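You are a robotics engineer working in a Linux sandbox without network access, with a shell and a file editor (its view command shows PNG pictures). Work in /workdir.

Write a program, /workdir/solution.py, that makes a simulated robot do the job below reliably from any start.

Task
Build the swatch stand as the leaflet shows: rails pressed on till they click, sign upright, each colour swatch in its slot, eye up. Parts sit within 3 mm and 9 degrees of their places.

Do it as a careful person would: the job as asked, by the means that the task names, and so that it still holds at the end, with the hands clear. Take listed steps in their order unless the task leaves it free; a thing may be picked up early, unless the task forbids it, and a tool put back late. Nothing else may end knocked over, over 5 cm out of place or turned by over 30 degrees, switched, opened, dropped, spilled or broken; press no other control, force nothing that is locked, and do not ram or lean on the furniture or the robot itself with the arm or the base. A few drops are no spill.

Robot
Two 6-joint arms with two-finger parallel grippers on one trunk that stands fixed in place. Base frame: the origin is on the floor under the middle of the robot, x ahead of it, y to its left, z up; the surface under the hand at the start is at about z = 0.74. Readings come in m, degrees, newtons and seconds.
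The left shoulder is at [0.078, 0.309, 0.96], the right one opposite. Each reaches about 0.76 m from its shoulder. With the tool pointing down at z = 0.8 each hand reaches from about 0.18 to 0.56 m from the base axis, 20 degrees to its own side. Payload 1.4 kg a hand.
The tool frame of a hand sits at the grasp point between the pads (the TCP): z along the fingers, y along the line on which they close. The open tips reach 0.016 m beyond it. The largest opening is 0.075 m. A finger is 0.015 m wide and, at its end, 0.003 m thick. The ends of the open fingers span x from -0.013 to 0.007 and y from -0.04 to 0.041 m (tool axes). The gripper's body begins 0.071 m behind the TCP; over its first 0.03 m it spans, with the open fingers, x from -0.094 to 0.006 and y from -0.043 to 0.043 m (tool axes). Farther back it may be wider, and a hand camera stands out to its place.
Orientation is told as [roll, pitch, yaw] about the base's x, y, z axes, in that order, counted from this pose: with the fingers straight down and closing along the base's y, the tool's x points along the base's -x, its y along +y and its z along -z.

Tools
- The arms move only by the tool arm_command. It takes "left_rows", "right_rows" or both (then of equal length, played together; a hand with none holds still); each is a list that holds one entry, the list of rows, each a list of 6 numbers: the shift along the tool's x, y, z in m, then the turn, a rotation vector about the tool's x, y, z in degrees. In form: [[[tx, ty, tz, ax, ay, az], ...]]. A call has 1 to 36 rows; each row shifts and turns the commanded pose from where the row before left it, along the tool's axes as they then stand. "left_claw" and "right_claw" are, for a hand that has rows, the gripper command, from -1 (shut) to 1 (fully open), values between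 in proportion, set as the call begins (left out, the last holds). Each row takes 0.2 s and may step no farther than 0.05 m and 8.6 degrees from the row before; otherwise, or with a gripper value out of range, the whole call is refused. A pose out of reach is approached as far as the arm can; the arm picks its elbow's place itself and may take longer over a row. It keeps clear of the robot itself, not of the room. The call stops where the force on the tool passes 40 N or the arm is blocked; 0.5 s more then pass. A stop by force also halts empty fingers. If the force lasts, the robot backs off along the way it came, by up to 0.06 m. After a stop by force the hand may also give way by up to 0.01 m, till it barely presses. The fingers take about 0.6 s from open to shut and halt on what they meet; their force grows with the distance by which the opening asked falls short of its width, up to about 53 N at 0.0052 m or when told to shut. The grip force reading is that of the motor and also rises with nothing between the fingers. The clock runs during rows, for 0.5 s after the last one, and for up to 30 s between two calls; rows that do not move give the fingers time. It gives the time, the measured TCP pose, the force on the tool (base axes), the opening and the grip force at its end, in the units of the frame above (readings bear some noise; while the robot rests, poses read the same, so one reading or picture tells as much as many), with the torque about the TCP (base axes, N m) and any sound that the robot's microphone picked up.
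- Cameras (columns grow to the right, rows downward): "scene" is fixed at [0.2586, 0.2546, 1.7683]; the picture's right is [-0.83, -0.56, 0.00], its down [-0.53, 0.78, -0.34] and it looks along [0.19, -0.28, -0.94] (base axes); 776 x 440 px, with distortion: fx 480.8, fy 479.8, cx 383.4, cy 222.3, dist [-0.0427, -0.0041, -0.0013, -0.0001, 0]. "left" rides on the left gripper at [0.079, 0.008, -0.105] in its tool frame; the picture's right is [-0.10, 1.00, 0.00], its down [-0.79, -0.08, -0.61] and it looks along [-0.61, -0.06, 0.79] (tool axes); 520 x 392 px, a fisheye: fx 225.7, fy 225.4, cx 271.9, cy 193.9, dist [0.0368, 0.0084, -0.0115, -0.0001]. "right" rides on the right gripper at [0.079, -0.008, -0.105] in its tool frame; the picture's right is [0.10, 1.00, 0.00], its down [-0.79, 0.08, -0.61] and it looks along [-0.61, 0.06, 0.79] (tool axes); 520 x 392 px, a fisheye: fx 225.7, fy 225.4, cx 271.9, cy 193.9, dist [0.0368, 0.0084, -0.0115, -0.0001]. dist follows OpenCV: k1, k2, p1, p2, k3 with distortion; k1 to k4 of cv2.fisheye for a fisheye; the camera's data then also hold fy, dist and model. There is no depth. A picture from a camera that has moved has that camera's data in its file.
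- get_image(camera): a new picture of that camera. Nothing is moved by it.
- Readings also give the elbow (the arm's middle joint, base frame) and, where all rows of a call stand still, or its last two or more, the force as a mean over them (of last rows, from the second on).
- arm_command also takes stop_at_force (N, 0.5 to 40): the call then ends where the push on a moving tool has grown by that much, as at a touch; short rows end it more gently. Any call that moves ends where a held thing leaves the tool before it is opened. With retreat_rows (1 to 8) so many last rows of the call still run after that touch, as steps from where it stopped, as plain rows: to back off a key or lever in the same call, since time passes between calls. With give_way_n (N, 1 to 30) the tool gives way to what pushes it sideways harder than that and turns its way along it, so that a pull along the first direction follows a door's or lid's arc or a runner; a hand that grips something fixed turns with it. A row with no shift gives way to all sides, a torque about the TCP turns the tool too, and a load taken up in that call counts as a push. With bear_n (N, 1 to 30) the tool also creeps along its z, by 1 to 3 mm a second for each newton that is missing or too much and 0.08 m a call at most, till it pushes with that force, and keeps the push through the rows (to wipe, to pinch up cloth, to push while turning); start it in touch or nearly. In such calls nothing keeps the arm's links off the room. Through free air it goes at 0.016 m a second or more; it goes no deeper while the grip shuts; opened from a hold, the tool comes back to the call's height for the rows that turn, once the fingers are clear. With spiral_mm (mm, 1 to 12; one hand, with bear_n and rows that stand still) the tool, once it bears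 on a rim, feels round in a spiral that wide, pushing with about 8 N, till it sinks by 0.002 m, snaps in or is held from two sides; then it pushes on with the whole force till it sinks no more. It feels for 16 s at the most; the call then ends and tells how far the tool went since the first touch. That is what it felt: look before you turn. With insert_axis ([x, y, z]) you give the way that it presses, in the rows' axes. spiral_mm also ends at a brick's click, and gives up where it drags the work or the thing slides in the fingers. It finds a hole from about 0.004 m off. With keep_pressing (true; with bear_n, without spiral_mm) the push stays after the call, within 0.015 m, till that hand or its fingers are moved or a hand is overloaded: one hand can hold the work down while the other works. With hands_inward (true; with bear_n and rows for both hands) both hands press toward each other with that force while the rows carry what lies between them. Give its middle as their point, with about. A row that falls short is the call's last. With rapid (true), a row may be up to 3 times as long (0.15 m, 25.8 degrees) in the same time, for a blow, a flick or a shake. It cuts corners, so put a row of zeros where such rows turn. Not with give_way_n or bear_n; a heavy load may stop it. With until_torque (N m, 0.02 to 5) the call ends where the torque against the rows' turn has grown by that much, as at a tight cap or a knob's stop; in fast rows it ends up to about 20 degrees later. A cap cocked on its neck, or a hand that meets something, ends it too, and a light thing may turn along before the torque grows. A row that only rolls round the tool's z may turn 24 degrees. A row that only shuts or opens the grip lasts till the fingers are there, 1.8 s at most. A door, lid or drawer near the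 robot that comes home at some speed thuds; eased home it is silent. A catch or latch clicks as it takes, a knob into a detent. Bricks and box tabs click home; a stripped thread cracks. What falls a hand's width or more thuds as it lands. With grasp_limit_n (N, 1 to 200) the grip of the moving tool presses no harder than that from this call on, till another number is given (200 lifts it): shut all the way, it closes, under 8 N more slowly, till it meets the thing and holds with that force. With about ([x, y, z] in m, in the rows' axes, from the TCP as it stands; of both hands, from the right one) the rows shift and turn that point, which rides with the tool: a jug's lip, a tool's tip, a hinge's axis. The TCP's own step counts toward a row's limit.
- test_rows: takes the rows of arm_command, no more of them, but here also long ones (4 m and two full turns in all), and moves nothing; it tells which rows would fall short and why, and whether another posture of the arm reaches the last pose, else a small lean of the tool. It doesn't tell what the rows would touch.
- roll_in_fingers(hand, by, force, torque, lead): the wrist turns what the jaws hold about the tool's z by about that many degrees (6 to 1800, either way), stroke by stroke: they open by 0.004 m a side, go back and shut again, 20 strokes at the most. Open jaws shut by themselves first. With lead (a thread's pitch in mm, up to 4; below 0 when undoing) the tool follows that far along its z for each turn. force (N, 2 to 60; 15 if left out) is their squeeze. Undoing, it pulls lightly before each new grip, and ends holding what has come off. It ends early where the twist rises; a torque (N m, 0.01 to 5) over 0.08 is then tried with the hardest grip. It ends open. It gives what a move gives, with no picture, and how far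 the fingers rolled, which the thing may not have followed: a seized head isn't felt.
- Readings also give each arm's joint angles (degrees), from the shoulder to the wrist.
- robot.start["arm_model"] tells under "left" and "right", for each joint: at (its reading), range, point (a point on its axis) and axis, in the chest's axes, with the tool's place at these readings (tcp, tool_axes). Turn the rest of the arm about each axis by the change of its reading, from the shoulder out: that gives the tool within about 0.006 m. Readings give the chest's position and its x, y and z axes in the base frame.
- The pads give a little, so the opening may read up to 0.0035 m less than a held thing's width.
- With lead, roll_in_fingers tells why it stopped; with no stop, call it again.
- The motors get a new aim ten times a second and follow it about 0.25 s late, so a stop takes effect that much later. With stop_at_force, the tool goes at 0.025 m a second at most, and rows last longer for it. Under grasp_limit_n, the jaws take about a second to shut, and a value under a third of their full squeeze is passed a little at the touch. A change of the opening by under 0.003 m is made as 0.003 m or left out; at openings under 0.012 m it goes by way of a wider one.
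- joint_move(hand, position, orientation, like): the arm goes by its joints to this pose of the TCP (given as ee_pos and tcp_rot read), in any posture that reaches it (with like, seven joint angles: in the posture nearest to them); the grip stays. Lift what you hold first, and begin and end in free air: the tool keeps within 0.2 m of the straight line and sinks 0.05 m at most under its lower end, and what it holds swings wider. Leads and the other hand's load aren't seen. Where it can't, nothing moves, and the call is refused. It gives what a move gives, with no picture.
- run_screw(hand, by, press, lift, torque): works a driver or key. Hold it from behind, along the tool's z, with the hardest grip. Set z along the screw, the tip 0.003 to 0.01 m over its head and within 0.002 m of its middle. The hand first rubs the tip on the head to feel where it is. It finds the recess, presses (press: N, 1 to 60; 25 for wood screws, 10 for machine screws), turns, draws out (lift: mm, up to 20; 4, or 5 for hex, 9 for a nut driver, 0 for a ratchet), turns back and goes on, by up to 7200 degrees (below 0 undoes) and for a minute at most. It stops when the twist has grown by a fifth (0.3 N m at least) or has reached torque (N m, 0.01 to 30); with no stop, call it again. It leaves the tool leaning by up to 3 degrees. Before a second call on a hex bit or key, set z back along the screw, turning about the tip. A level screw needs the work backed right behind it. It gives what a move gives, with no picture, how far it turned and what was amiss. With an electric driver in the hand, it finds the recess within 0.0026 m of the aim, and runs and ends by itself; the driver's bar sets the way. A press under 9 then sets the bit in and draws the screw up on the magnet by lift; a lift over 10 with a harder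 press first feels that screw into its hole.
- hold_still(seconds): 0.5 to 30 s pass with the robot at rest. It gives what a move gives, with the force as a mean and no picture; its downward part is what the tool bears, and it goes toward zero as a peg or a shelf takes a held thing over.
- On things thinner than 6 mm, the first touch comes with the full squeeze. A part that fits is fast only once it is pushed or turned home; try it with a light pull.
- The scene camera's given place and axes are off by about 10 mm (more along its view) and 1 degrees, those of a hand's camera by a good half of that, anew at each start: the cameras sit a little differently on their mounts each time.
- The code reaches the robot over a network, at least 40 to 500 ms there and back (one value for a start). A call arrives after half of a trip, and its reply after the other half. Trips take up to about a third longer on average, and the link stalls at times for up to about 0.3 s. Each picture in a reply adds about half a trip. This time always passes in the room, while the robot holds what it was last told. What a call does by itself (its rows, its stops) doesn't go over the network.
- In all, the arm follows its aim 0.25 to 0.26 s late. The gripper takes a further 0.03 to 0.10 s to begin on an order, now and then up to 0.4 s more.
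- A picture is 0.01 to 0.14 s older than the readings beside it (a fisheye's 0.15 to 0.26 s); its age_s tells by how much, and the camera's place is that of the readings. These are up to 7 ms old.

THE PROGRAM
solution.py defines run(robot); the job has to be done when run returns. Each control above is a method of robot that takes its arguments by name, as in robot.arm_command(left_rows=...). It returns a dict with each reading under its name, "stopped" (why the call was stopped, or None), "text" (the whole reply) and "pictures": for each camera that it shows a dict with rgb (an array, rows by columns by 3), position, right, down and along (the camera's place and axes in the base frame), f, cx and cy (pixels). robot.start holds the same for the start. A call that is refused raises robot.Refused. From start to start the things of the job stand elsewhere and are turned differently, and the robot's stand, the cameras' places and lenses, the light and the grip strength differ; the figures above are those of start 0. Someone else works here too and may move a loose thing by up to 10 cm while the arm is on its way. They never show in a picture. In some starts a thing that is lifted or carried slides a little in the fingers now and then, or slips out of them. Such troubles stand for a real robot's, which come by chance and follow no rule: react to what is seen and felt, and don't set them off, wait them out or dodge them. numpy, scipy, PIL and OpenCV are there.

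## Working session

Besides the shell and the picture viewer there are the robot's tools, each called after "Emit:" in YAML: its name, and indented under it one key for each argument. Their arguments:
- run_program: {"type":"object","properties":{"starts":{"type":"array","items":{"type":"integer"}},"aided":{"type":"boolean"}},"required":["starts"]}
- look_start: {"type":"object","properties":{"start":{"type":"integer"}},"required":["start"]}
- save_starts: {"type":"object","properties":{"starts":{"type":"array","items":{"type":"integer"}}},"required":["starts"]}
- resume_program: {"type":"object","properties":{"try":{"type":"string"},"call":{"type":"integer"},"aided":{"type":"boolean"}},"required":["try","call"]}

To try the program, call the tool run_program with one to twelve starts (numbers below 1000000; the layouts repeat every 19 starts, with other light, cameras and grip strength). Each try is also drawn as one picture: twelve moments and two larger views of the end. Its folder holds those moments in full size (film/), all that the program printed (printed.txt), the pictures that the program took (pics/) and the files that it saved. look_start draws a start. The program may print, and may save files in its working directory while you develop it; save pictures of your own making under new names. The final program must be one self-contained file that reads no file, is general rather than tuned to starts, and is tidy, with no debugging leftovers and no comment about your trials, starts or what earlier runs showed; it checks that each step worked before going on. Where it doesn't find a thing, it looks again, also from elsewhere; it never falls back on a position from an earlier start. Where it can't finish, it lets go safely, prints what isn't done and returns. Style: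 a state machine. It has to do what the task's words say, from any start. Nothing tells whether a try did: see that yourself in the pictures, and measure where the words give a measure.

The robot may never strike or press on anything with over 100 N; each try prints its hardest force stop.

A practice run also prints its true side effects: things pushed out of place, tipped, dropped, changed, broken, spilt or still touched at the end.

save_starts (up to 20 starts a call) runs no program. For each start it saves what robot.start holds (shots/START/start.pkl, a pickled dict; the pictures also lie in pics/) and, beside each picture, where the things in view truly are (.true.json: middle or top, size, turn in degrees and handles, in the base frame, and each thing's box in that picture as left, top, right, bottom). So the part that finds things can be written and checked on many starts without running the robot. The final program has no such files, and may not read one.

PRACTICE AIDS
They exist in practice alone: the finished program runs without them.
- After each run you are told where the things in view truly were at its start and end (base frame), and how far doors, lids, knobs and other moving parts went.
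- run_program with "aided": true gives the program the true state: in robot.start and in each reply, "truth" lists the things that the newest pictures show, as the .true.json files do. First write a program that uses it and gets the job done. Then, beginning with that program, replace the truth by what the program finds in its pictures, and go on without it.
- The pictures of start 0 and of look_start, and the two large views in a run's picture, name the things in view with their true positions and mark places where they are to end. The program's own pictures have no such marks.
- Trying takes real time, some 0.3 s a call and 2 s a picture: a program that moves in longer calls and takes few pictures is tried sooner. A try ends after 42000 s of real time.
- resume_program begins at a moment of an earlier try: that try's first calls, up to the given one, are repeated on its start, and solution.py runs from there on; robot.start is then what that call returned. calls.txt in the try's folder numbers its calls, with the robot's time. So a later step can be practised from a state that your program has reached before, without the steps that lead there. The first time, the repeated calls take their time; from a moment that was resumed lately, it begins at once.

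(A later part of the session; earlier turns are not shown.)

```bash
cd /workdir; sed -n 1,420p src/c_job.py
```

```text
from b_rig import *

# ---------------------------------------------------------------- the job

LEAN = 20
WORK_PLACE, WORK_YAW = np.array([345, -5, TABLE_Z]), 180
FALLEN = spread((5, 5, 5), (4, 3, 3))
IN_SLOT = spread((0.5, 0.3, 0.2), (2.5, 0.5, 1))
IN_TRAY = IN_SLOT[[1, 0, 2, 4, 3, 5]]
IN_JAWS = spread((1.0, 0.15, 1.0), (0.5, 1.0, 0.5))
SLID = spread((0.5, 0.05, 0.5), (0.1, 0.5, 0.1))
CLICKED = spread(0.3, (0.5, 0.1, 0.1))
LET_GO = spread((0.6, 0.4, 3), (3, 1, 1))
HAND_OVER_X, HAND_OVER_Z = 420, 900
FEELING_SPOTS = ((0, 0), (0, 2), (0, -2), (2.5, -1), (2.5, 1.5), (-2.5, 1), (-2.5, -1.5), (0, -4), (0, 4))
COLOUR_NAMES = [name for row in ROWS.values() for name in row]
SIGN_TILT = 4
PATIENCE = 8


def resting_poses(part, centre, yaws):
    """A part standing and lying on either side, for each yaw."""
    rests = [np.eye(4)] + [pose((0, side * part.height / 2, part.width / 2), rx(90 * side)) for side in (-1, 1)]
    return [[pose(centre, rz(yaw)) @ rest for yaw in yaws] for rest in rests]


def rolled(part, T):
    """The poses that a part takes as it rolls about its length."""
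    level = Rotation.align_vectors([T[:3, 0], UP], [(1, 0, 0), UP], [np.inf, 1])[0].as_matrix()
    middle = part.height / 2 * UP
    return [pose(apply(T, middle), level @ rx(angle)) @ pose(-middle) for angle in range(0, 360, 30)]


def standing(part):
    return part.T[2, 2] > 0.7


def rest_frame(part, up=UP):
    """A frame (in the part's axes) under the middle of the face that is down, and the part's width and height there."""
    size, local = (part.high[0] - part.low[0])[:3], up @ part.T[:3, :3]
    k = np.argmax(np.abs(local) * (part.kind == "swatch", 1, 1))
    z = np.sign(local[k]) * np.eye(3)[k]
    x = np.eye(3)[2 if part.kind == "swatch" and k < 2 else 0]
    y = np.cross(z, x)
    return pose(part.height / 2 * UP - size[k] / 2 * z, np.array([x, y, z]).T), size @ np.abs(y), size[k]


def side_room(points, bodies):
    """Least level distance from the points to anything that rises above them."""
    least = 25.0
    for body in bodies:
        out = body.outside(points)
        gaps = np.linalg.norm(np.maximum(out[..., :2], 0), axis=2) + np.minimum(out[..., :2].max(2), 0)
        least = min(least, np.where(out[..., 2] < 0, gaps, least).min())
    return least


class Grasp:
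    """A tool pose T in a part's axes, with the way back from it and the width that the jaws will meet."""

    def __init__(self, arm, part, T, back, width, poor):
        self.arm, self.part, self.T, self.back, self.width, self.poor = arm, part, T, back, width, poor
        self.opening = self.cost = None

    def before(self, step):
        return self.part.T @ shifted(self.T, self.back * step)


class Job(Rig):
    """The state machine: each state is a method that returns the next one, or raises Trouble."""

    def __init__(self, robot):
        super().__init__(robot)
        self.plinth, self.sign = make_plinth(self.belief), make_sign(self.belief)
        self.trays = {arm: make_tray(self.belief) for arm in self.arms}
        self.rails = {name: make_rail(self.belief, name) for name in ("low", "middle", "high")}
        self.swatches = [make_swatch(self.belief) for _ in COLOUR_NAMES]
        self.views, self.todo, self.done, self.lost, self.left_out = {}, [], [], [], []
        self.arm = self.grasp = None
        self.troubles, self.slides, self.placing, self.homes = 0, 0, False, {}

    # ------------------------------------------------------------ finding things

    def park(self, arm):
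        place = tool_pose((330, 340 * arm.side, 930 + 60 * (arm.held is self.sign)), 0, 10)
        if distance(arm.T, place)[0] > 25:
            self.travel(arm, place)

    def view_from(self, arm, T):
        """Takes a free hand to a viewpoint if that is within reach and clear. Returns whether it did."""
        if arm.held or arm.room(T) < 2 or clearance(apply(T, gripper_points(75)), self.obstacles(arm)) < 12:
            return False
        self.park(self.other(arm))
        self.travel(arm, T, 75)
        return True

    def middle(self):
        return np.mean([tray.T[1, 3] for tray in self.trays.values()])

    def calibrate(self):
        """Finds how each camera sits on its hand from pictures of the fingers."""
        for arm in self.arms:
            self.move(arm, tool_pose((310, 330 * arm.side, 900), 0, 0), opening=75)
            for opening in (75, 30):
                self.grip(arm, opening)
                view = self.look(arm)
                fit(view, [arm], lambda: Marks.on_fingers(view), 0.4)
        return self.find_trays

    def find_trays(self):
        for arm, tray in self.trays.items():
            if tray not in self.scene:
                self.find_tray(arm, tray)
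        leaflet = make_leaflet(self.belief)
        leaflet.mean = pose(np.mean([tray.T[:3, 3] for tray in self.trays.values()], 0))
        self.unseen.append(leaflet)
        return self.find_parts

    def find_tray(self, arm, tray):
        """Finds a tray and the colours of its swatches, and keeps three pictures of it."""
        for x, y, yaw in ((430, 300, 0), (400, 240, 15), (400, 370, -15), (470, 300, 0)):
            self.move(arm, tool_pose((x, y * arm.side, 970), yaw * arm.side, 15), opening=75)
            view = self.look(arm)
            poses = [pose((545, 305 * arm.side, TABLE_Z), rz(turn)) for turn in range(-15, 16, 3)]
            if hunt([view], tray, [], poses, grid(140, 180, 5, 5), 0.85, bonus=swatch_contrast):
                break
        else:
            raise Trouble(f"the {arm.name} tray is not to be seen")
        swatches = [swatch for swatch in self.swatches if not swatch.parent][:len(TRAY_PLACES)]
        for swatch, place in zip(swatches, TRAY_PLACES):
            swatch.put(tray, pose((*place, TRAY_FLOOR), rz(-90)), IN_TRAY)
            tray.hole(*place, STRIP_TOP, 2.6, 15.8, chamfer=0)
        self.scene += [tray, *swatches]
        self.views[tray] = [view]
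        self.name_swatches()
        self.see(view, tray, *swatches)
        self.store(view, tray)
        for side in (1, -1):
            self.move(arm, self.within_reach(arm, tool_pose(apply(tray.T, (-45, 10 * side, 150)), 70 * side, 10)))
            view = self.look(arm)
            if self.see(view, tray, *swatches):
                self.views[tray].append(self.store(view, tray))
        self.name_swatches()
        self.move(arm, tool_pose((330, 340 * arm.side, 930), 0, 10))

    def name_swatches(self):
        found = [swatch for swatch in self.swatches if swatch.parent]
        colours = [swatch_colour(self.views[swatch.parent], swatch) for swatch in found]
        for swatch, name in zip(found, name_colours(colours, COLOUR_NAMES)):
            swatch.name, swatch.colour[:] = name + " swatch", COLOURS[name]
        self.note([s.name[:5] for s in found], np.array(colours[-6:]).round().tolist())

    def find_parts(self):
        """Finds the sign and the rails in the pictures of the trays."""
        def stand_sign(tray):
            self.sign.put(tray, pose((SIGN_STRIP_X, 0, TRAY_FLOOR), rz(-90)), IN_TRAY)
            return sum(Marks.on_bodies(view, [self.sign], self.scene + [self.sign]).score() for view in self.views[tray])

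        self.note("sign", [stand_sign(t) for t in self.trays.values()])
        tray = max(self.trays.values(), key=stand_sign)
        stand_sign(tray)
        tray.box((SIGN_STRIP_X - 7, -95, TRAY_FLOOR), (SIGN_STRIP_X + 7, 95, STRIP_TOP), "tray")
        self.scene.append(self.sign)
        start, sightings = self.belief.save(), []
        for rail, (tray, views) in product(self.rails.values(), self.views.items()):
            for poses in resting_poses(rail, apply(tray.T, (55, 0, TRAY_FLOOR)), yaw_of(tray.T) + np.arange(-114, -65, 6)):
                if hunt(views, rail, self.scene, poses, grid(65, 36, 4, 6, tray.T[:3, :3]), 0.33, tries=3, bonus=apart_from(self.scene, rail)):
                    evidence = sum(Marks.on_bodies(view, [rail], self.scene + [rail]).evidence() for view in views)
                    sightings.append((evidence, rail, views, rail.T))
                self.belief.restore(start)
        self.note([(round(e), r.name[0], T[:3, 3].round().tolist()) for e, r, _, T in sightings])
        for _, rail, views, T in sorted(sightings, key=lambda sighting: -sighting[0]):
            if rail not in self.scene and choose(views, rail, self.scene, [T], ON_LEVEL, 0.25, apart_from(self.scene, rail)):
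                self.scene.append(rail)
        self.lost = [rail for rail in self.rails.values() if rail not in self.scene]
        for rail in self.lost:
            rail.mean = pose((500, self.middle(), TABLE_Z))
        self.views = {}
        return self.read_leaflet

    def read_leaflet(self):
        """Gives each part its seat and puts the parts in the leaflet's order."""
        for row, rail in self.rails.items():
            rail.holder, rail.seat = self.plinth, pose((0, RAIL_Y[row], RAIL_Z))
        named = {swatch.name: swatch for swatch in self.swatches}
        self.todo = list(self.rails.values())
        for row, names in ROWS.items():
            for name, x in zip(names, SLOT_X):
                swatch = named[name + " swatch"]
                swatch.holder, swatch.seat = self.rails[row], pose((x, 0, RAIL_HEIGHT[row] - SLOT_DEPTH))
                self.todo.append(swatch)
        self.sign.holder, self.sign.seat = self.plinth, pose((0, RIDGE_Y, RIDGE_TOP - RIDGE_DEPTH))
        self.todo.append(self.sign)
        return self.find_plinth

    def find_plinth(self):
        self.plinth.mean = pose((470, self.middle(), TABLE_Z))
        for arm in self.arms:
            self.move(arm, tool_pose((460, self.middle() + 70 * arm.side, 950), -25 * arm.side, 25))
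            view = self.look(arm)
            self.see(view, *family(self.trays[arm], self.scene))
            poses = [self.plinth.T @ pose(rotation=rz(yaw)) for yaw in range(0, 360, 6)]
            if self.plinth in self.scene:
                self.keep_track(view, [self.plinth])
            elif hunt([view], self.plinth, self.scene, poses, grid(170, 130, 8, 8), 0.55, blur=3):
                self.scene.append(self.plinth)
            self.park(arm)
        if self.plinth not in self.scene:
            self.lost.insert(0, self.plinth)
        return self.search

    def look_around(self, place, thing):
        """Pictures of a place from up to three sides, each tied to the things that are known there."""
        views, known = [], [body for body in self.scene if body not in family(thing, self.scene)]
        for arm in sorted(self.arms, key=lambda arm: np.linalg.norm(arm.base - place)):
            bearing = np.degrees(np.arctan2(*(place - arm.base)[1::-1])) + 7 * self.troubles - 15
            for turn in (0, 60, -60):
                if len(views) < 3 and self.view_from(arm, self.within_reach(arm, looking_at(place, bearing + turn, 20, 290))):
                    view = self.look(arm)
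                    for holder in (body for body in (*self.trays.values(), self.plinth) if body in known):
                        self.see(view, *family(holder, known))
                    views.append(self.store(view))
        return views

    def search(self):
        """Finds whatever is lost: first around where it was, then all over the table."""
        while self.lost:
            thing = self.lost[0]
            last = np.r_[thing.T[:2, 3], TABLE_Z]
            others = [np.array([x, self.middle() + y, TABLE_Z]) for x in (330, 540) for y in (-300, 0, 300)]
            for place in [last] + sorted(others, key=lambda place: np.linalg.norm(place - last)):
                if self.locate(thing, place, self.look_around(place, thing)):
                    break
            else:
                if thing.kind in ("swatch", "sign"):
                    return self.give_up
                raise Trouble(f"the {thing.name} is not to be seen")
            self.scene += [thing] * (thing not in self.scene)
            self.lost.remove(thing)
        return self.draw_plinth

    def locate(self, thing, place, views):
        """Looks for a thing in pictures of a place. Returns whether it was found."""
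        if not views:
            return False
        if thing.kind in ("plinth", "tray"):
            turns = range(0, 360, 6) if thing is self.plinth else range(-24, 25, 4)
            poses = [pose(place, rz(yaw_of(thing.T) + turn)) for turn in turns]
            score = hunt(views, thing, self.scene, poses, grid(140, 140, 7, 7), 0.5, blur=3)
        else:
            silhouette = Silhouette(views, thing, [body for body in self.scene if body is not thing])
            shifts = np.vstack([grid(144, 144, 8, 8) + height * UP for height in (3, 17, 35)])
            poses = resting_poses(thing, place, range(0, 360 if thing is self.sign else 180, 9))
            guesses = silhouette.guesses(sum(poses, []), shifts)
            self.info = [(T, silhouette.cover(apply(T, silhouette.points), 1) / 2) for T in guesses]
            if thing.kind == "rail":
                guesses = [T for guess in guesses for T in rolled(thing, guess)]
            score = choose(views, thing, self.scene, [thing.T, thing.holder.T @ thing.seat, *guesses], FALLEN, 0.55, silhouette.bonus)
        self.note("located", thing.name, score, thing.T[:3, 3], yaw_of(thing.T), thing.T[:3, 2])
        return score > 0

    def observe(self, arm, part):
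        """Takes a picture, fits the things near the hand and then the part. Returns how well that fits."""
        view = self.look(arm)
        needed = self.plinth if part.parent in self.arms and part is self.arm.held and self.placing else part.parent
        for holder in (*self.trays.values(), self.plinth):
            bodies = [body for body in family(holder, self.scene) if body is not part]
            if needed in bodies:
                self.keep_track(view, bodies)
            elif holder is not part and np.linalg.norm((holder.T - arm.T)[:2, 3]) < 200:
                self.see(view, *bodies, need=0.55)
        if part.parent in self.arms:
            edge_on = part.parent is arm and part.kind != "rail"
            return self.follow(view, [part], [k * SLID for k in ((0,) if edge_on else (1, 5, 14))], TIPS)
        if part.parent:
            return self.see(view, *family(part, self.scene))
        self.keep_track(view, family(part, self.scene))

    # ------------------------------------------------------------ setting the plinth

    def work_room(self, T):
        """The least margin with which both hands reach the seats of a plinth that stands at T."""
        places = [(x, RAIL_Y[row], RAIL_Z + RAIL_HEIGHT[row] + 90) for row in ("low", "high") for x in SLOT_X[::3]]
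        places += [(8, RAIL_Y[row], RAIL_Z + 4) for row in self.rails if self.rails[row] in self.todo]
        return min(arm.room(T @ tips_at(place, 180, LEAN)) for place in places for arm in self.arms)

    def work_pose(self):
        """Where the plinth is best worked on: between the trays, its front to the left."""
        rim = np.array([(x, y, 6) for x in np.linspace(-210, 105, 22) for y in np.linspace(-92, 92, 13)])
        things = [body for body in self.scene if not body.parent and body is not self.plinth]
        poses = [pose(WORK_PLACE + step, rz(WORK_YAW)) for step in sorted(grid(20, 100, 10, 10), key=np.linalg.norm)]
        return max(poses, key=lambda T: min(self.work_room(T), 20) + 5 * min(side_room(apply(T, rim), things), 10))

    def plinth_way(self, goal):
        start = self.plinth.T
        if abs(wrap(WORK_YAW - yaw_of(start))) < 15 and start[0, 3] < goal[0, 3] + 30:
            return between(start, goal, 10, 3)
        open_place = pose((WORK_PLACE[0] + 20, self.middle(), TABLE_Z), start[:3, :3])
        turned = pose(open_place[:3, 3], goal[:3, :3])
        return between(start, open_place, 10, 5) + between(open_place, turned, 10, 5) + between(turned, goal, 10, 5)

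    def plan_slide(self, body, way):
        """A hold on one of its bars that takes a body far along its way, and how far."""
        plans, free = [], [arm for arm in self.arms if not arm.held]
        for arm, (bar, width), x, yaw, lean, tilt in product(free, body.bars, (0, -35, 35, -70, 70, -88, 88), (0, 180), (LEAN, 5, 35), range(-24, 25, 8)):
            grasp = Grasp(arm, body, bar @ tips_at((x, 0, 0.2 * abs(tilt)), yaw, lean, tilt), UP, width, False)
            room = min(arm.room(grasp.before(0)), arm.room(grasp.before(30)))
            if room > 5:
                steps = next((k for k, T in enumerate(way) if arm.room(T @ grasp.T) < 8 or tilt and T[0, 3] < WORK_PLACE[0] + 90), len(way))
                worth = min(steps, 25) + 0.3 * steps + 5 * (steps == len(way)) - abs(tilt) - abs(x) / 20 - abs(lean - LEAN) / 10 + min(room, 20) / 10
                plans.append((worth, steps, grasp))
        for _, steps, grasp in sorted(plans, key=lambda plan: -plan[0]):
            grasp.opening = grasp.width + 22
            points = gripper_points(grasp.opening)
            if steps and min(clearance(apply(grasp.before(step), points), self.obstacles(grasp.arm)) for step in (0, 25)) > 0:
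                return grasp, steps
        raise Trouble(f"there is no way to slide the {body.name}", body)

    def slide(self, body, way):
        """Slides the plinth or a tray over the table, as far along a way as one hold allows."""
        grasp, steps = self.plan_slide(body, way)
        self.note("plan", body.name, grasp.arm.name, steps, len(way), grasp.T[:3, 3], grasp.T[:3, 2], way[-1][:2, 3])
        arm, across = grasp.arm, unit(grasp.T[:3, 1] * (1, 1, 0))
        self.park(self.other(arm))
        self.close_in(grasp, 85)
        self.shut(grasp)
        held = inv(body.T) @ arm.T
        held = shifted(held, across * (across @ (grasp.T - held)[:3, 3]))
        self.move(arm, *[shifted(T @ held, UP) for T in way[:steps]], pace=15, free=False)
        at = arm.T @ inv(held)
        body.put(None, pose((*at[:2, 3], TABLE_Z), rz(yaw_of(at))), ON_LEVEL)
        self.grip(arm, grasp.opening)
        self.move(arm, self.within_reach(arm, shifted(arm.T, 60 * UP)))
        self.observe(arm, body)

    def draw_plinth(self):
        """Slides and turns the plinth until both hands can work on it."""
        goal, turn = self.work_pose(), abs(wrap(WORK_YAW - yaw_of(self.plinth.T)))
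        self.note("room", self.work_room(goal), self.work_room(self.plinth.T), turn)
        if turn < 8 and self.work_room(self.plinth.T) > min(self.work_room(goal) - 8, 15) - 2 * self.slides:
            return self.next_part
        self.count_slide()
        self.slide(self.plinth, self.plinth_way(goal))
        for arm in self.arms:
            self.park(arm)
        return self.draw_plinth

    def count_slide(self):
        self.slides += 1
        if self.slides > 16:
            raise Trouble("sliding does not bring things within reach")

    def draw_tray(self):
        """Slides a tray nearer, until the next part can be drawn straight up out of its slot."""
        part = self.todo[0]
        tray, start = part.parent, part.parent.mean
        rim = np.array([(x, y, 6) for x in np.linspace(-127, 127, 13) for y in (-135, 135)])
        for length, bearing in product(range(10, 200, 10), (0, -15, 15, -30, 30)):
            step = -rz(bearing)[:, 0]
            tray.mean = shifted(start, length * step)
            if side_room(apply(tray.T, rim), [self.plinth]) > 0 and self.plan_grasp(part, 1.5 + length / 50):
                break
        else:
            tray.mean = start
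            raise Trouble("there is no way to take the " + part.name, part)
        tray.mean = start
        self.homes.setdefault(tray, start)
        self.count_slide()
        self.slide(tray, between(start, shifted(start, (length + 10) * step), 10, 3))
        return self.pick

    def return_trays(self):
        """Slides the trays that were drawn nearer back to where they stood."""
        for tray, home in self.homes.items():
            if distance(tray.T, home)[0] > 20:
                self.count_slide()
                self.slide(tray, between(tray.T, home, 10, 3))
                return self.return_trays
        return self.inspect

    # ------------------------------------------------------------ taking parts

    def next_part(self):
        if not self.todo:
            return self.return_trays
        part, self.placing = self.todo[0], False
        if part.parent not in self.arms:
            if part.kind != "rail" and self.at_seat(part):
                return self.check
            return self.pick if standing(part) else self.read_part
        self.arm = part.parent
        if part.mean[2, 2] < -0.7:
            return self.carry
        return self.hand_over if self.rights(self.arm, part, inv(part.mean)) else self.set_down

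    def read_part(self):
        """Looks at a part that lies to see which way its slots or its eye point."""
        part = self.todo[0]
        middle = apply(part.T, part.height / 2 * UP)
        for turn, reach, side, arm in product((0, 25, -25, 50, -50), (190, 230), (90, -90), self.arms):
            if self.view_from(arm, looking_at(middle, yaw_of(part.T) + side + turn, 25, reach)):
                self.observe(arm, part)
                self.other_way_up(self.look(arm), part, 0.1)
                break
        return self.pick

    def grasps(self, part):
        """Ways to take a part from above, cheapest first: cost, place, bite, yaw, lean and tilt."""
        deepest = min(max(rest_frame(part)[2] - 3, 4), dict(rail=22, swatch=14, sign=16)[part.kind])
        if part.kind == "rail":
            spots = (0, 30, 60) if standing(part) else (55, 70, 85)
            places = {side * x: (x - spots[0]) / 10 for x in spots for side in (-1, 1)}
        else:
            places = {0: 0} if standing(part) else {-12: 0, -18: 1, -5: 2}
        tilts = (-3, 0, 3) if part.parent else range(-34, 35, 2)
        return sorted((places[x] + abs(tilt) / 2 + abs(lean - LEAN) / 8 + 12 * (deepest / bite - 1), x, bite, yaw, lean, tilt)
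                      for x, bite, yaw, lean, tilt in product(places, np.linspace(deepest, 3, 11), (0, 180), (LEAN, 5, -10), tilts))

    @staticmethod
    def rights(arm, part, T):
```

```bash
cd /workdir; sed -n 420,790p src/c_job.py
```

```text
    def rights(arm, part, T):
        """Whether handing a part over from a grasp leaves it more upright in the other hand."""
        if part.kind == "rail":
            return T[0, 3] * np.sign(T[0, 0]) < -38 and T[2, 1] * arm.side < 0.5
        return T[2, 0] > 0.7 and T[2, 3] < part.height / 2

    def serves(self, grasp):
        """Whether a grasp suits what comes after it."""
        arm, part, T = grasp.arm, grasp.part, grasp.T
        if not standing(part):
            return self.rights(arm, part, T)
        if part is not self.sign and T[0, 0] < 0:
            T = pose(rotation=rz(180)) @ T
        return T[0, 0] > 0 and arm.room(part.holder.T @ part.seat @ self.upright(T)) > 0

    @staticmethod
    def upright(T):
        """A grasp as it is once the jaws have set the part's faces along their own."""
        return tips_at(apply(T, TIPS), 180, -np.degrees(np.arcsin(T[2, 0])))

    def plan_grasp(self, part, least=np.inf):
        """The cheapest grasp of a part that is within reach and clear of its neighbours, if there is one.
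        A poor one only serves to slide a rail."""
        rest, width, height = rest_frame(part)
        best, things = None, self.scene + self.unseen
        for (cost, x, bite, yaw, lean, tilt), arm in product(self.grasps(part), self.arms):
            if cost >= least:
                break
            grasp = Grasp(arm, part, rest @ tips_at((x, 0, height - bite - width / 2 * abs(rx(tilt)[2, 1])), yaw, lean, tilt),
                          rest[:3, :3] @ rz(yaw) @ rx(tilt) @ UP, width, bite < min(7, height - 1) or abs(x) > 30 and standing(part))
            way = [grasp.before(step) for step in (0, 10, 25)]
            if min(arm.room(way[0]), arm.room(way[2])) < 3:
                continue
            if not self.serves(grasp):
                grasp.poor, cost = True, cost + 25
            if cost >= least or grasp.poor and part.kind != "rail":
                continue
            for opening in np.minimum(width + np.array([16, 10, 24]), 75):
                gap = min(clearance(apply(T, gripper_points(opening)), things) for T in way)
                total = cost + 4 * max(0, 2.5 - gap) ** 2 + 0.2 * max(0, 6 - gap) + max(0, 3 - arm.room(way[0]) / 10)
                if gap > 0 and total < least:
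                    best, least, grasp.opening, grasp.cost = grasp, total, opening, total
                    self.info = (x, bite, yaw, lean, tilt, gap)
        return best

    def close_in(self, grasp, far=60):
        """Brings the open jaws around a part, guided by pictures."""
        arm, part = grasp.arm, grasp.part
        self.travel(arm, self.within_reach(arm, grasp.before(far)), grasp.opening)
        for step, within in ((25, 2.5), (0, 1.5), (None, None)):
            self.observe(arm, part)
            if step == 0:
                self.settle(arm, grasp.before(25), 2.5, 1)
            if step is not None:
                self.move(arm, grasp.before(step), pace=10 + step)
        self.settle(arm, grasp.before(0), 1.5, 2)

    def shut(self, grasp):
        self.grip(grasp.arm, 0)
        if not grasp.width - 3 < grasp.arm.opening < grasp.width + 6:
            self.grip(grasp.arm, grasp.opening)
            raise Trouble(f"the {grasp.part.name} is not between the fingers", grasp.part)

    def take(self, grasp):
        """Shuts the jaws, which sets the part's faces along their own."""
        arm, part = grasp.arm, grasp.part
        self.shut(grasp)
        T = inv(arm.T) @ part.T
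        face = T[:3, np.abs(T[1, :3]).argmax()]
        turn = Rotation.align_vectors([(0, 1, 0)], [face * np.sign(face[1])])[0].as_matrix()
        T = shifted(pose(rotation=turn) @ shifted(T, -TIPS), TIPS)
        T[1, 3] -= apply(T, (0, 0, part.height / 2))[1]
        part.put(arm, T, IN_JAWS)
        arm.held, arm.grip_width = part, grasp.width

    def let_go(self, arm, holder, sigma):
        part, arm.held = arm.held, None
        part.put(holder, inv(holder.T) @ part.T if holder else part.T, sigma)
        self.grip(arm, min(arm.grip_width + 14, 75))

    def pick(self):
        part = self.todo[0]
        in_tray = part.parent in self.trays.values()
        grasp = self.plan_grasp(part, 8 if in_tray else np.inf)
        if not grasp and in_tray:
            return self.draw_tray
        if not grasp:
            raise Trouble("there is no way to take the " + part.name, part)
        self.note("grasp", part.name, grasp.cost, grasp.arm.name, grasp.opening, np.round(self.info, 1))
        arm, self.arm, self.grasp = grasp.arm, grasp.arm, grasp
        self.park(self.other(arm))
        self.close_in(grasp)
        if grasp.poor and not self.at_seat(part):
            return self.pull_free
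        self.take(grasp)
        if part.kind == "rail" and self.at_seat(part):
            return self.press
        start = arm.T
        self.move(arm, shifted(start, 18 * UP), pace=6, free=False, rest=0)
        self.move(arm, self.within_reach(arm, shifted(start, 65 * UP)), rest=1)
        return self.next_part

    def pull_free(self):
        """Slides a rail that is hemmed in or far off to where it can be taken well."""
        arm, part = self.arm, self.grasp.part
        start, (rest, width, _) = part.T, rest_frame(part)
        things = [body for body in self.obstacles(arm) if body is not part]
        foot = apply(start @ rest, [(x, y * width, 5) for x in np.linspace(-99, 99, 23) for y in (-0.5, 0.5)])
        steps = np.array(list(product((0, -20, 20, -50, 50, -90, 90), (0, -10, 10, -20, 20, -30, 30, -60, 60), (0,)))) @ rz(yaw_of(start)).T
        least, shift, enough = np.inf, np.zeros(3), min(2, side_room(foot, things) - 0.5)
        for step in sorted(steps[1:], key=np.linalg.norm):
            if arm.room(shifted(arm.T, step)) > 2 and all(side_room(foot + step * k / 6, things) > enough for k in range(1, 7)):
                part.mean, price = shifted(start, step), np.linalg.norm(step) / 20
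                grasp = self.plan_grasp(part, least - price - 0.5)
                if grasp:
                    least, shift = grasp.cost + price, step
        part.mean = start
        self.note("pull", shift, least)
        self.count_slide()
        self.shut(self.grasp)
        self.move(arm, shifted(arm.T, shift), pace=6, free=False)
        part.mean = shifted(start, shift)
        part.loosen(ON_LEVEL)
        self.grip(arm, self.grasp.opening)
        self.move(arm, self.within_reach(arm, shifted(arm.T, 50 * UP)))
        self.observe(arm, part)
        return self.pick

    def hand_over(self):
        """Turns a part that lay on its side halfway up and lets the other hand take it from its own side."""
        giver, taker, part = self.arm, self.other(self.arm), self.arm.held
        stage = pose((HAND_OVER_X, 0, HAND_OVER_Z), rx(45 * giver.side))
        rest, width, height = rest_frame(part, -giver.side * giver.T[:3, 1] if part.kind == "rail" else part.T[:3, 2])
        place = min((stage @ pose(rotation=rz(yaw)) @ inv(rest) for yaw in (0, 180)), key=lambda T: (T @ inv(part.mean))[2, 2])
        spot = (-8, 0, max(height - 20, 3)) if part.kind == "rail" else (0, 0, height - 14)
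        grasp = Grasp(taker, part, inv(place) @ stage @ tips_at(spot, 0, LEAN), rest[:3, 2], width, False)
        grasp.opening = width + 20
        self.travel(giver, place @ inv(part.mean))
        self.observe(giver, part)
        if part.kind == "rail":
            self.travel(taker, self.within_reach(taker, grasp.before(70)), grasp.opening)
            if self.other_way_up(self.look(taker), part, 12):
                raise Trouble(f"the {part.name} is the other way up")
        self.close_in(grasp, 70)
        self.take(grasp)
        giver.held = None
        self.grip(giver, min(giver.grip_width + 24, 75))
        self.move(giver, giver.T @ pose((0, 0, -40)), giver.T @ pose((0, 0, -90)), pace=15)
        self.park(giver)
        self.observe(taker, part)
        return self.next_part

    def put_on_table(self, arm):
        """Sets what a hand holds down on a free place."""
        part = arm.held
        rest = rest_frame(part, -arm.T[:3, 2])[0]
        points, things = self.outline(arm, 60), self.obstacles(arm)
        poses = [pose((x, y * arm.side, TABLE_Z), rz(yaw)) @ inv(rest) @ inv(part.mean)
                 for x, y, yaw in product((310, 270), (290, 350, 230, 410), (90, -90, 0, 180))]
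        T = max(poses, key=lambda T: min(arm.room(T), clearance(apply(shifted(T, 25 * UP), points), things),
                                         side_room(apply(T @ part.mean, part.points), things), 15))
        self.park(self.other(arm))
        self.travel(arm, shifted(T, 50 * UP))
        self.move(arm, shifted(T, -2 * UP), pace=6, free=False)
        part.mean = inv(arm.T) @ T @ part.mean
        self.let_go(arm, None, ON_LEVEL)
        self.move(arm, shifted(arm.T, 60 * UP))
        return part

    def set_down(self):
        """Lays down a part that has to be taken another way."""
        self.observe(self.arm, self.put_on_table(self.arm))
        return self.next_part

    # ------------------------------------------------------------ placing parts

    def over_seat(self, part, height):
        """The tool pose that holds a part this far above its seat."""
        return part.holder.T @ shifted(part.seat, height * UP) @ inv(part.mean)

    def offset(self, part):
        """Shift (mm) and turn (degrees) of a part from its seat, in its holder's axes."""
        T = inv(part.holder.T) @ part.T
        step = difference(part.seat, T @ pose(rotation=rz(180 * (T[0, 0] < 0 and part is not self.sign))))
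        return np.r_[step[:3], np.degrees(step[3:])]

    def at_seat(self, part):
        return np.all(np.abs(self.offset(part)) < ((3, 3, 7, 8, 4, 3) if part.kind == "rail" else (2.5, 2.5, 4, 8.5, 5, 5)))

    def carry(self):
        """Brings a part over its seat, while the other hand watches how it sits in the fingers."""
        arm, part, self.placing = self.arm, self.arm.held, True
        if part is not self.sign and self.over_seat(part, 0)[0, 0] > 0:
            part.mean = part.mean @ pose(rotation=rz(180))
        watcher = self.other(arm)
        self.travel(arm, self.within_reach(arm, self.over_seat(part, part.depth + 55)))
        self.watch(watcher, apply(part.T, (0, 0, 20)))
        seen = self.observe(watcher, part)
        self.observe(arm, part)
        if part.kind == "rail" and slots_agree(self.look(arm), part, self.scene) is False:
            part.turn_over()
            raise Trouble(f"the {part.name} is the other way up")
        self.move(arm, self.over_seat(part, part.depth + 15))
        seen += self.observe(watcher, part)
        self.observe(arm, part)
        if not seen and self.troubles < 2:
            raise Trouble(f"the {part.name} is not to be seen in the fingers")
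        return self.lead_in if part is self.sign else self.insert

    def lead_in(self):
        """Dips one corner of the sign into the ridge, slides it to the slot's end and brings the other corner down."""
        arm, sign = self.arm, self.sign
        corner = np.array([sign.high[0, 0], 0, 0])

        def tipped(inset, aside, height, tilt=SIGN_TILT):
            return self.plinth.T @ sign.seat @ pose(corner + (-inset, aside, height), ry(tilt)) @ pose(-corner) @ inv(sign.mean)

        def corner_heights():
            self.observe(self.other(arm), sign)
            self.note("corners", self.offset(sign), apply(inv(self.plinth.T @ sign.seat) @ sign.T, corner))
            return apply(inv(self.plinth.T @ sign.seat) @ sign.T, [corner, -corner])[:, 2]

        for aside in -arm.side * np.array([0.7, 0.7, 2.5, -1.5]):
            self.move(arm, tipped(5, aside, sign.depth + 4), pace=6)
            self.observe(arm, sign)
            corner_heights()
            self.settle(arm, tipped(5, aside, sign.depth + 4), 0.8, 2)
            self.move(arm, tipped(5, aside, sign.depth - 7), pace=2, free=False)
            if corner_heights()[0] < sign.depth - 3.5:
                break
        else:
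            raise Trouble("the sign's corner does not find the slot")
        self.move(arm, tipped(-2, 0, sign.depth - 7), tipped(-2, 0, 3, 0), tipped(0, 0, 0, 0), pace=2, free=False)
        if corner_heights().max() > 5:
            raise Trouble("the sign does not go in")
        return self.release

    def insert(self):
        arm, part = self.arm, self.arm.held
        self.move(arm, self.over_seat(part, part.depth + 4))
        self.observe(arm, part)
        self.note("off", self.offset(part))
        self.settle(arm, self.over_seat(part, part.depth + 4), 1.2, 2)
        if distance(arm.T, self.over_seat(part, part.depth + 4))[0] > 6:
            raise Trouble(f"the {part.name} cannot be brought over its seat")
        self.move(arm, self.over_seat(part, 0), pace=3, free=False)
        self.note("in", self.offset(part))
        return self.feel

    def feel(self):
        """Circles and twists a part that stands on the rim, at one spot after the other, till it sinks in."""
        arm, part = self.arm, self.arm.held
        rim, spots = self.offset(part)[2], list(FEELING_SPOTS)
        while (here := self.offset(part))[2] > part.depth - (3 if part.kind == "rail" else 5.5):
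            if not spots:
                raise Trouble(f"the {part.name} does not go in")
            spot = spots.pop(0)
            middle = np.r_[here[:2] if here[2] < min(rim - 0.8, part.depth - 2) else spot, min(here[2], part.depth)]
            way = [pose(middle + 2 * rz(angle)[:, 1], rz(2 * np.sin(np.radians(1.5 * angle)))) for angle in range(0, 481, 30)]
            self.move(arm, *[part.holder.T @ part.seat @ T @ inv(part.mean) for T in (*way, pose(middle))], load=4.5)
            self.note("felt", spot, self.offset(part))
        return self.press if part.kind == "rail" else self.release

    def press(self):
        for force in (29, 37):
            if not self.clicks:
                self.push(self.arm, [*np.linspace(5, force, 7), force, force, force / 2, 2])
        if not self.clicks:
            raise Trouble(f"the {self.arm.held.name} does not click")
        return self.release

    def release(self):
        arm, part = self.arm, self.arm.held
        self.plinth.loosen(PUSHED)
        self.move(arm, shifted(arm.T, -self.offset(part)[2] * UP), free=False)
        self.note("let go", self.offset(part))
        self.let_go(arm, part.holder, IN_SLOT)
        part.put(part.holder, part.seat, CLICKED if part.kind == "rail" else LET_GO)
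        self.move(arm, shifted(arm.T, 45 * UP), pace=15)
        return self.check

    def in_place(self, part):
        """Looks at a part from the stand's front, and from elsewhere as long as it is not seen in its place."""
        def seen_by(arm):
            part.put(part.holder, part.seat, LET_GO)
            seen = self.observe(arm, part)
            self.note("left", seen, self.offset(part))
            return seen and self.at_seat(part)

        left, right = self.arms
        top = apply(part.holder.T @ part.seat, (part.height - 5) * UP)
        self.watch(left, top)
        return seen_by(left) or any(self.view_from(arm, looking_at(top, yaw, 25, 190)) and seen_by(arm)
                                    for arm, yaw in ((left, -85), (left, -50), (right, 70), (left, -115)))

    def check(self):
        """A rail has shown by its click that it is home; anything else has to be seen in its place."""
        part = self.todo[0]
        if part.kind == "rail":
            self.plinth.bars.append((shifted(part.seat, max(part.height - 16, 4) * UP), part.width))
        elif not self.in_place(part):
            raise Trouble(f"the {part.name} is not in its place", part)
        self.done.append(self.todo.pop(0))
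        self.troubles = self.clicks = 0
        return self.next_part

    # ------------------------------------------------------------ ending and recovering

    def inspect(self):
        """Looks at every loose part of the finished stand once more."""
        self.park(self.arms[1])
        for part in sorted((part for part in self.done if part.kind != "rail"), key=lambda part: part.seat[0, 3]):
            if not self.in_place(part):
                self.done.remove(part)
                self.todo.append(part)
                raise Trouble(f"the {part.name} has left its place", part)
        return self.finish

    def finish(self):
        for arm in self.arms:
            self.park(arm)

    def give_up(self):
        """Lets go safely, and goes on with the other parts unless they depend on this one."""
        for arm in self.arms:
            if arm.held:
                self.put_on_table(arm)
        if not self.todo or self.todo[0].kind == "rail":
            return self.finish
        self.left_out.append(self.todo.pop(0))
        self.lost = [thing for thing in self.lost if thing not in self.left_out]
        self.troubles = 0
        return self.search

    def back_off(self):
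        """Gets both hands clear; what they hold stays in them. After repeated trouble the arms are trusted less."""
        for arm in sorted(self.arms, key=lambda arm: bool(arm.held)):
            if self.troubles > 1:
                self.belief.fade(arm.block[:12], 0.9, np.r_[OFFSET_SIGMA, SAG_SIGMA])
            if arm.held:
                self.move(arm, self.within_reach(arm, shifted(arm.T, 50 * UP)), pace=15)
            elif clearance(apply(arm.T, gripper_points(round(arm.opening))), self.scene) < 20:
                self.move(arm, self.within_reach(arm, shifted(arm.T, -50 * arm.T[:3, 2])), pace=15)
            self.park(arm)
        if self.troubles > PATIENCE:
            return self.give_up
        return self.search if self.todo or self.done else self.find_trays

    def step(self, state):
        return state()

    def run(self, state=None):
        state = state or self.calibrate
        while state:
            try:
                state = self.step(state)
            except (Trouble, self.robot.Refused) as trouble:
                self.note("TROUBLE", trouble)
                self.troubles += 1
                lost = getattr(trouble, "lost", None)
                if lost and lost.parent not in self.arms and lost not in self.lost:
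                    self.lost.append(lost)
                state = self.back_off if self.troubles <= PATIENCE + 3 else None
        if self.left_out or self.todo or not self.done:
            print("Not done:", ", ".join(part.name for part in self.left_out + self.todo) or "everything")
```

```bash
cd /workdir; cat src/b_rig.py
```

```text
from a_base import *

# ---------------------------------------------------------------- moving and looking

TIPS = np.array([3.0, 0.0, 14.0])
STILL = [0.0] * 6
DRAG = 0.15
EASE = np.array([1, 2, 3, 2, 1]) / 9
PUSHED = spread((1.5, 1.5, 0), (0, 0, 0.6))
STORED = spread(2, 0.5)


class Trouble(Exception):
    """A step did not come out as it should; a thing may be lost and have to be found anew."""

    def __init__(self, message, lost=None):
        super().__init__(message)
        self.lost = lost


def between(A, B, step, turn):
    """Poses on the straight way from A to B, the last one being B."""
    shift, angle = distance(A, B)
    count = int(max(1, np.ceil(shift / step), np.ceil(angle / turn)))
    return [nudged(A, difference(A, B) * k / count) for k in range(1, count + 1)]


def eased(poses):
    """The same way in steps that grow at its start and shrink at its end, so that the soft joints do not swing."""
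    shares = np.cumsum(np.convolve(np.ones(len(poses) - 1), EASE))
    steps = np.minimum(shares.astype(int), len(poses) - 2)
    return [nudged(poses[k], difference(poses[k], poses[k + 1]) * (share - k)) for k, share in zip(steps, shares)]


def row_between(A, B):
    step = inv(A) @ B
    return [*map(float, step[:3, 3] / 1000), *map(float, Rotation.from_matrix(step[:3, :3]).as_rotvec(degrees=True))]


def tips_at(position, yaw=0, lean=0, tilt=0):
    """The tool pose that puts the middle of the fingertips at a place."""
    return tool_pose(position, yaw, lean, tilt) @ pose(-TIPS)


def looking_at(target, yaw, lean=25, reach=200):
    """The tool pose whose camera sees a place well clear of the fingers."""
    return tool_pose(target, yaw, lean) @ pose((0.31 * reach - 79, 0, 105 - 0.95 * reach))


@cache
def gripper_points(opening):
    """Points on the fingers, the gripper's body and its camera, in the tool's axes."""
    points = []
    for z in np.r_[15, 12:-61:-4]:
        rear, front = np.interp(-z, (-15, 24, 60), (-1.5, -38, -72)), np.interp(-z, (-15, -12), (3, 7.4))
        thick = np.interp(-z, (-15, 14, 52, 60), (2.5, 7.6, 23.4, 26))
        points += [(x, side * (opening / 2 + y), z) for x in np.linspace(rear, front, int((front - rear) / 4) + 2)
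                   for y in (0, thick) for side in (-1, 1)]
    points += product(np.linspace(-94, 7, 9), np.linspace(-45, 45, 9), (-66,))
    points += product(np.linspace(55, 100, 4), (-25, 0, 25), (-85,))
    return np.array(points)


def clearance(points, bodies):
    """Least distance from the points to the table and to the boxes of the bodies (below 0: inside)."""
    least = points[:, 2].min() - TABLE_Z
    for body in bodies:
        local = apply(inv(body.T), points)
        near = (np.maximum(body.low.min(0)[:3] - local, local - body.high.max(0)[:3]) < 25).all(1)
        if near.any():
            out = body.outside(points[near])
            least = min(least, (np.linalg.norm(np.maximum(out, 0), axis=2) + np.minimum(out.max(2), 0)).min())
    return least


class Rig:
    """The robot's two arms and cameras, and the things that have been found so far."""

    def __init__(self, robot):
        self.robot, self.belief, self.scene, self.unseen = robot, Belief(), [], []
        self.arms = [Arm(name, self.belief, robot.start) for name in ("left", "right")]
        self.stations = [Frame(self.belief) for _ in range(6)]
        self.reply, self.clicks, self.hands_gap = robot.start, 0, 185

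    def note(self, *words):
        pass

    def other(self, arm):
        return self.arms[1 - self.arms.index(arm)]

    def play(self, arm, commands, opening=None, rest=3, **options):
        """Runs an arm through commanded poses. Returns whether it got to the last one."""
        if opening is not None:
            options[arm.name + "_claw"] = float(np.clip(opening / 37.5 - 1, -1, 1))
        poses = [arm.command]
        for T in commands:
            poses += between(poses[-1], T, 48, 8.4)
        poses += [poses[-1]] * rest
        for first in range(0, len(poses) - 1, 36):
            some = poses[first:first + 37]
            rows = [STILL if A is B else row_between(A, B) for A, B in zip(some, some[1:])]
            self.reply = self.robot.arm_command(**{arm.name + "_rows": [rows]}, **options)
            arrived = self.take_reply(arm, some)
            if not arrived:
                break
        if arm.held and opening is None and arm.opening < arm.grip_width / 2:
            part, arm.held = arm.held, None
            part.put(None, part.T, np.zeros(6))
            raise Trouble(f"the {part.name} slipped out of the fingers", part)
        if "meet the other arm" in self.reply["text"]:
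            self.hands_gap += 15
            raise Trouble("the arms are in each other's way")
        return arrived

    def take_reply(self, arm, poses):
        """Notes the readings, any click, and the pose that the arm is now commanded to."""
        for each in self.arms:
            each.read(self.reply)
        self.clicks += bool(re.search("heard:.*(snap|click)", self.reply["text"]))
        short = re.search(r"out of reach.*?row (\d+).*?short by ([\d.]+) m and ([\d.]+)", self.reply["text"])
        if self.reply["stopped"]:
            arm.command, arm.heading = arm.reading, np.zeros(6)
        elif short:
            A, B = poses[int(short[1]) - 1], poses[int(short[1])]
            shift, angle = distance(A, B)
            missing = (1000 * float(short[2]) + 5 * float(short[3])) / (shift + 5 * angle + 1e-6)
            arm.command, arm.astray = nudged(A, difference(A, B) * max(0, 1 - missing)), True
        else:
            arm.command = poses[-1]
        return not (self.reply["stopped"] or short)

    def move(self, arm, *targets, pace=30, free=True, load=0, **options):
        """Takes the true tool through the targets on straight lines, leading each joint by its friction.
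        With a load (N), the held part bears down and is dragged along."""
        poses, commands, start = [arm.T], [], arm.joints
        for T in targets:
            poses += between(poses[-1], T, pace, pace / 5)
        joints = start
        for before, T in zip(poses, poses[1:]):
            goal = arm.aim(T)
            arm.heading = np.where(np.abs(goal - joints) > 0.04, np.sign(goal - joints), arm.heading)
            lead = arm.heading * (arm.friction + BACKLASH) + arm.slack
            if load:
                lead += arm.wind_up(load * (DRAG * unit((T - before)[:3, 3] + 1e-9) - UP), arm.held.T[:3, 3])
            commands.append(arm.commanded(goal + lead))
            start, joints = joints, goal
        arrived = self.play(arm, eased([arm.command, *commands]), **options)
        if arrived and free and not load and not arm.astray:
            arm.learn_lag(arm.joints - start)
        return arrived

    def push(self, arm, forces):
        """Presses the fingertips straight down with each force (N) in turn."""
        commands = [arm.commanded(arm.joints + arm.wind_up(-force * UP, apply(arm.T, TIPS))) for force in forces]
        self.play(arm, [shifted(T, (max(0, 2 - frame_room(T)), 0, 0)) for T in commands])
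        arm.heading = np.zeros(6)

    def outline(self, arm, opening):
        """Points on a gripper and on what it holds, in the tool's axes."""
        load = [apply(arm.held.mean, arm.held.points[::6])] if arm.held else []
        return np.vstack([gripper_points(round(opening)), *load])

    def obstacles(self, arm):
        return [body for body in self.scene + self.unseen if body is not arm.held]

    def travel(self, arm, goal, opening=None):
        """Goes to a pose by the joints, as far over and in front of the things on the table as needed."""
        points, things, plans = self.outline(arm, max(opening or 0, arm.opening)), self.obstacles(arm), []
        start = arm.T
        enough = min(20, *(clearance(apply(T, points), things) - 2 for T in (start, goal)))
        for rise, back in sorted(product((0, 30, 60, 100), (0, 50, 100, 160)), key=sum):
            top = max(start[2, 3], goal[2, 3]) + rise
            stops = [shifted(T, (-np.clip(T[0, 3] - 380, 0, back), 0, top - T[2, 3])) for T in (start, goal)] if rise + back else []
            if any(arm.room(T) < 1 for T in stops):
                continue
            joints = [arm.inverse(T)[0] for T in (start, *stops, goal)]
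            way = [arm.chain(q)[0] for a, b in zip(joints, joints[1:])
                   for q in np.linspace(a, b, int(np.abs(b - a).max() / 4) + 2)[1:]][:-1] + [goal]
            plans.append((min(min(clearance(apply(T, points), things), 20 + frame_room(T)) for T in way), way))
            if plans[-1][0] >= enough:
                break
        self.move(arm, *max(plans, key=lambda plan: plan[0])[1], pace=45, opening=opening)
        if self.reply["stopped"] or distance(arm.T, goal)[0] > 40:
            raise Trouble("the arm was stopped on its way")
        if arm.astray:
            self.recommand(arm)

    def recommand(self, arm):
        """Gives an arm its commanded pose outright, which is only roughly known once a row has fallen short."""
        angles = Rotation.from_matrix(arm.command[:3, :3] @ TOOL_DOWN).as_euler("xyz", degrees=True)
        arm.astray = False
        self.reply = self.robot.joint_move(hand=arm.name, position=(arm.command[:3, 3] / 1000).tolist(),
                                           orientation=angles.tolist(), like=list(self.reply[arm.name + "_joint angles"]))
        self.take_reply(arm, [arm.command] * 2)

    def within_reach(self, arm, T):
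        """The pose, drawn back toward the shoulder until it is well within reach."""
        for _ in range(40):
            if min(arm.inverse(T)[1], arm.inverse(arm.chain(arm.aim(T))[0])[1]) >= 2 and arm.aim(T)[2] >= 40:
                break
            T = shifted(T, 4 * unit((arm.base - T[:3, 3]) * (1, 1, 0)))
        return T

    def watch(self, arm, target):
        """Brings a hand's camera to its own side of a place, out of the other hand's way."""
        T = tool_pose(target + (-80, 205 * arm.side, 85), -25 * arm.side, 25) @ pose((-79, 0, 105))
        gap = arm.side * (arm.chain(arm.aim(T))[0] - self.other(arm).reading)[1, 3]
        T = shifted(T, (0, arm.side * max(0, self.hands_gap - gap), 0))
        if distance(arm.T, T)[0] > 25 or arm.side * (T - arm.T)[1, 3] > 8:
            self.travel(arm, T, 0)

    def settle(self, arm, T, within=1.0, tries=3):
        """Repeats a move until the readings are at its goal."""
        for _ in range(tries):
            shift, angle = distance(arm.T, T)
            if shift < within and angle < within / 2:
                return
            self.move(arm, T)

    def grip(self, arm, opening, **options):
        self.play(arm, [], opening, rest=1, **options)

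    def look(self, arm):
        """A picture taken once the arm has come to rest."""
        for _ in range(3):
            time.sleep(0.3)
            picture = self.robot.get_image(camera=arm.name)["pictures"][arm.name]
            if distance(camera_pose(picture), arm.reading @ arm.mount)[0] < 2.5:
                break
            self.play(arm, [])
        view, other = View(arm, picture, self.scene), self.other(arm)
        if np.linalg.norm((other.T - arm.T)[:3, 3]) < 300:
            points = gripper_points(round(other.opening))
            _, y, z = points.T
            for piece in (z < -55, (z > -61) & (y <= 0), (z > -61) & (y >= 0)):
                view.hide(apply(other.T, points[piece]))
        view.take_tints([body for body in self.scene if body.kind == "swatch"], self.scene)
        return view

    def store(self, view, parent=None):
        """Keeps a picture usable after the hand has moved on, by giving its camera a frame of its own."""
        station = self.stations.pop(0)
        station.put(parent, inv(parent.T) @ view.camera.T if parent else view.camera.T, STORED)
        view.camera = station
        self.stations.append(station)
        return view

    def see(self, view, *bodies, need=0.4):
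        """Fits bodies to a view. Returns the agreement, or 0 if it is less than needed."""
        score = fit(view, bodies, lambda: Marks.on_bodies(view, bodies, self.scene), need)
        return score * (score >= need)

    def follow(self, view, bodies, sigmas, pivot=None):
        """Like see, but while the fit is poor allows for ever wider motions of the first body."""
        start, before, best, result = self.belief.save(), bodies[0].mean, 0.0, None
        for sigma in sigmas:
            bodies[0].loosen(sigma, pivot)
            score = self.see(view, *bodies)
            shift, angle = distance(before, bodies[0].mean)
            if score > max(best + 0.06, 0.35 + (shift + angle) / 80):
                best, result = score, self.belief.save()
            self.belief.restore(start)
            if best > 0.72:
                break
        self.belief.restore(result or start)
        return best

    def other_way_up(self, view, part, margin):
        """Turns the estimate of a part over if a rail's slots ask for that, or else if it explains more edges by a margin.
        Returns whether it did."""
        start, results = self.belief.save(), []
        agree = slots_agree(view, part, self.scene) if part.kind == "rail" else None
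        for turned in (False, True) if agree is None else (not agree,):
            if turned:
                part.turn_over()
            part.loosen(spread(1, 1))
            if self.see(view, part, need=0.5) or agree is not None:
                results.append((Marks.on_bodies(view, [part], self.scene).evidence() - margin * turned, turned, self.belief.save()))
            self.belief.restore(start)
        self.note("turn", agree, [r[:2] for r in results])
        _, turned, result = max(results, key=lambda result: result[0], default=(0, False, start))
        self.belief.restore(result)
        return turned

    def keep_track(self, view, bodies):
        """Fits something that stands free, with what sits in it, to a view. While the fit is poor, allows that it
        was pushed, that the arm is off, and that it stands elsewhere. Raises Trouble if it does, or is not found."""
        body, start, before = bodies[0], self.belief.save(), bodies[0].T
        best, result = 0.0, None
        for doubt in (None, "pushed", "arm", "moved"):
            body.loosen(PUSHED * (doubt == "pushed"))
            self.belief.loosen(view.arm.block[12:], 6 * PLAY_SIGMA * (doubt == "arm"))
            if doubt == "moved":
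                poses = [pose(before[:3, 3], rz(turn) @ before[:3, :3]) for turn in range(-24, 25, 4)]
                hunt([view], body, self.scene, poses, grid(110, 110, 5, 5), 0.5)
            else:
                self.see(view, *bodies, need=0.05)
            marks = Marks.on_bodies(view, bodies, self.scene)
            evidence = marks.evidence()
            if evidence > max(1.07 * best + 5, 0.12 * len(marks)):
                best, result = evidence, self.belief.save()
                self.note("track", doubt, evidence, len(marks)) if doubt else None
            self.belief.restore(start)
            if result and marks.score() > {None: 0.72, "pushed": 0.55}.get(doubt, 1):
                break
        if not result:
            raise Trouble(f"the {body.name} is not where it was", body)
        self.belief.restore(result)
        if np.any(np.greater(distance(before, body.T), (15, 6))):
            raise Trouble(f"the {body.name} has moved")
```

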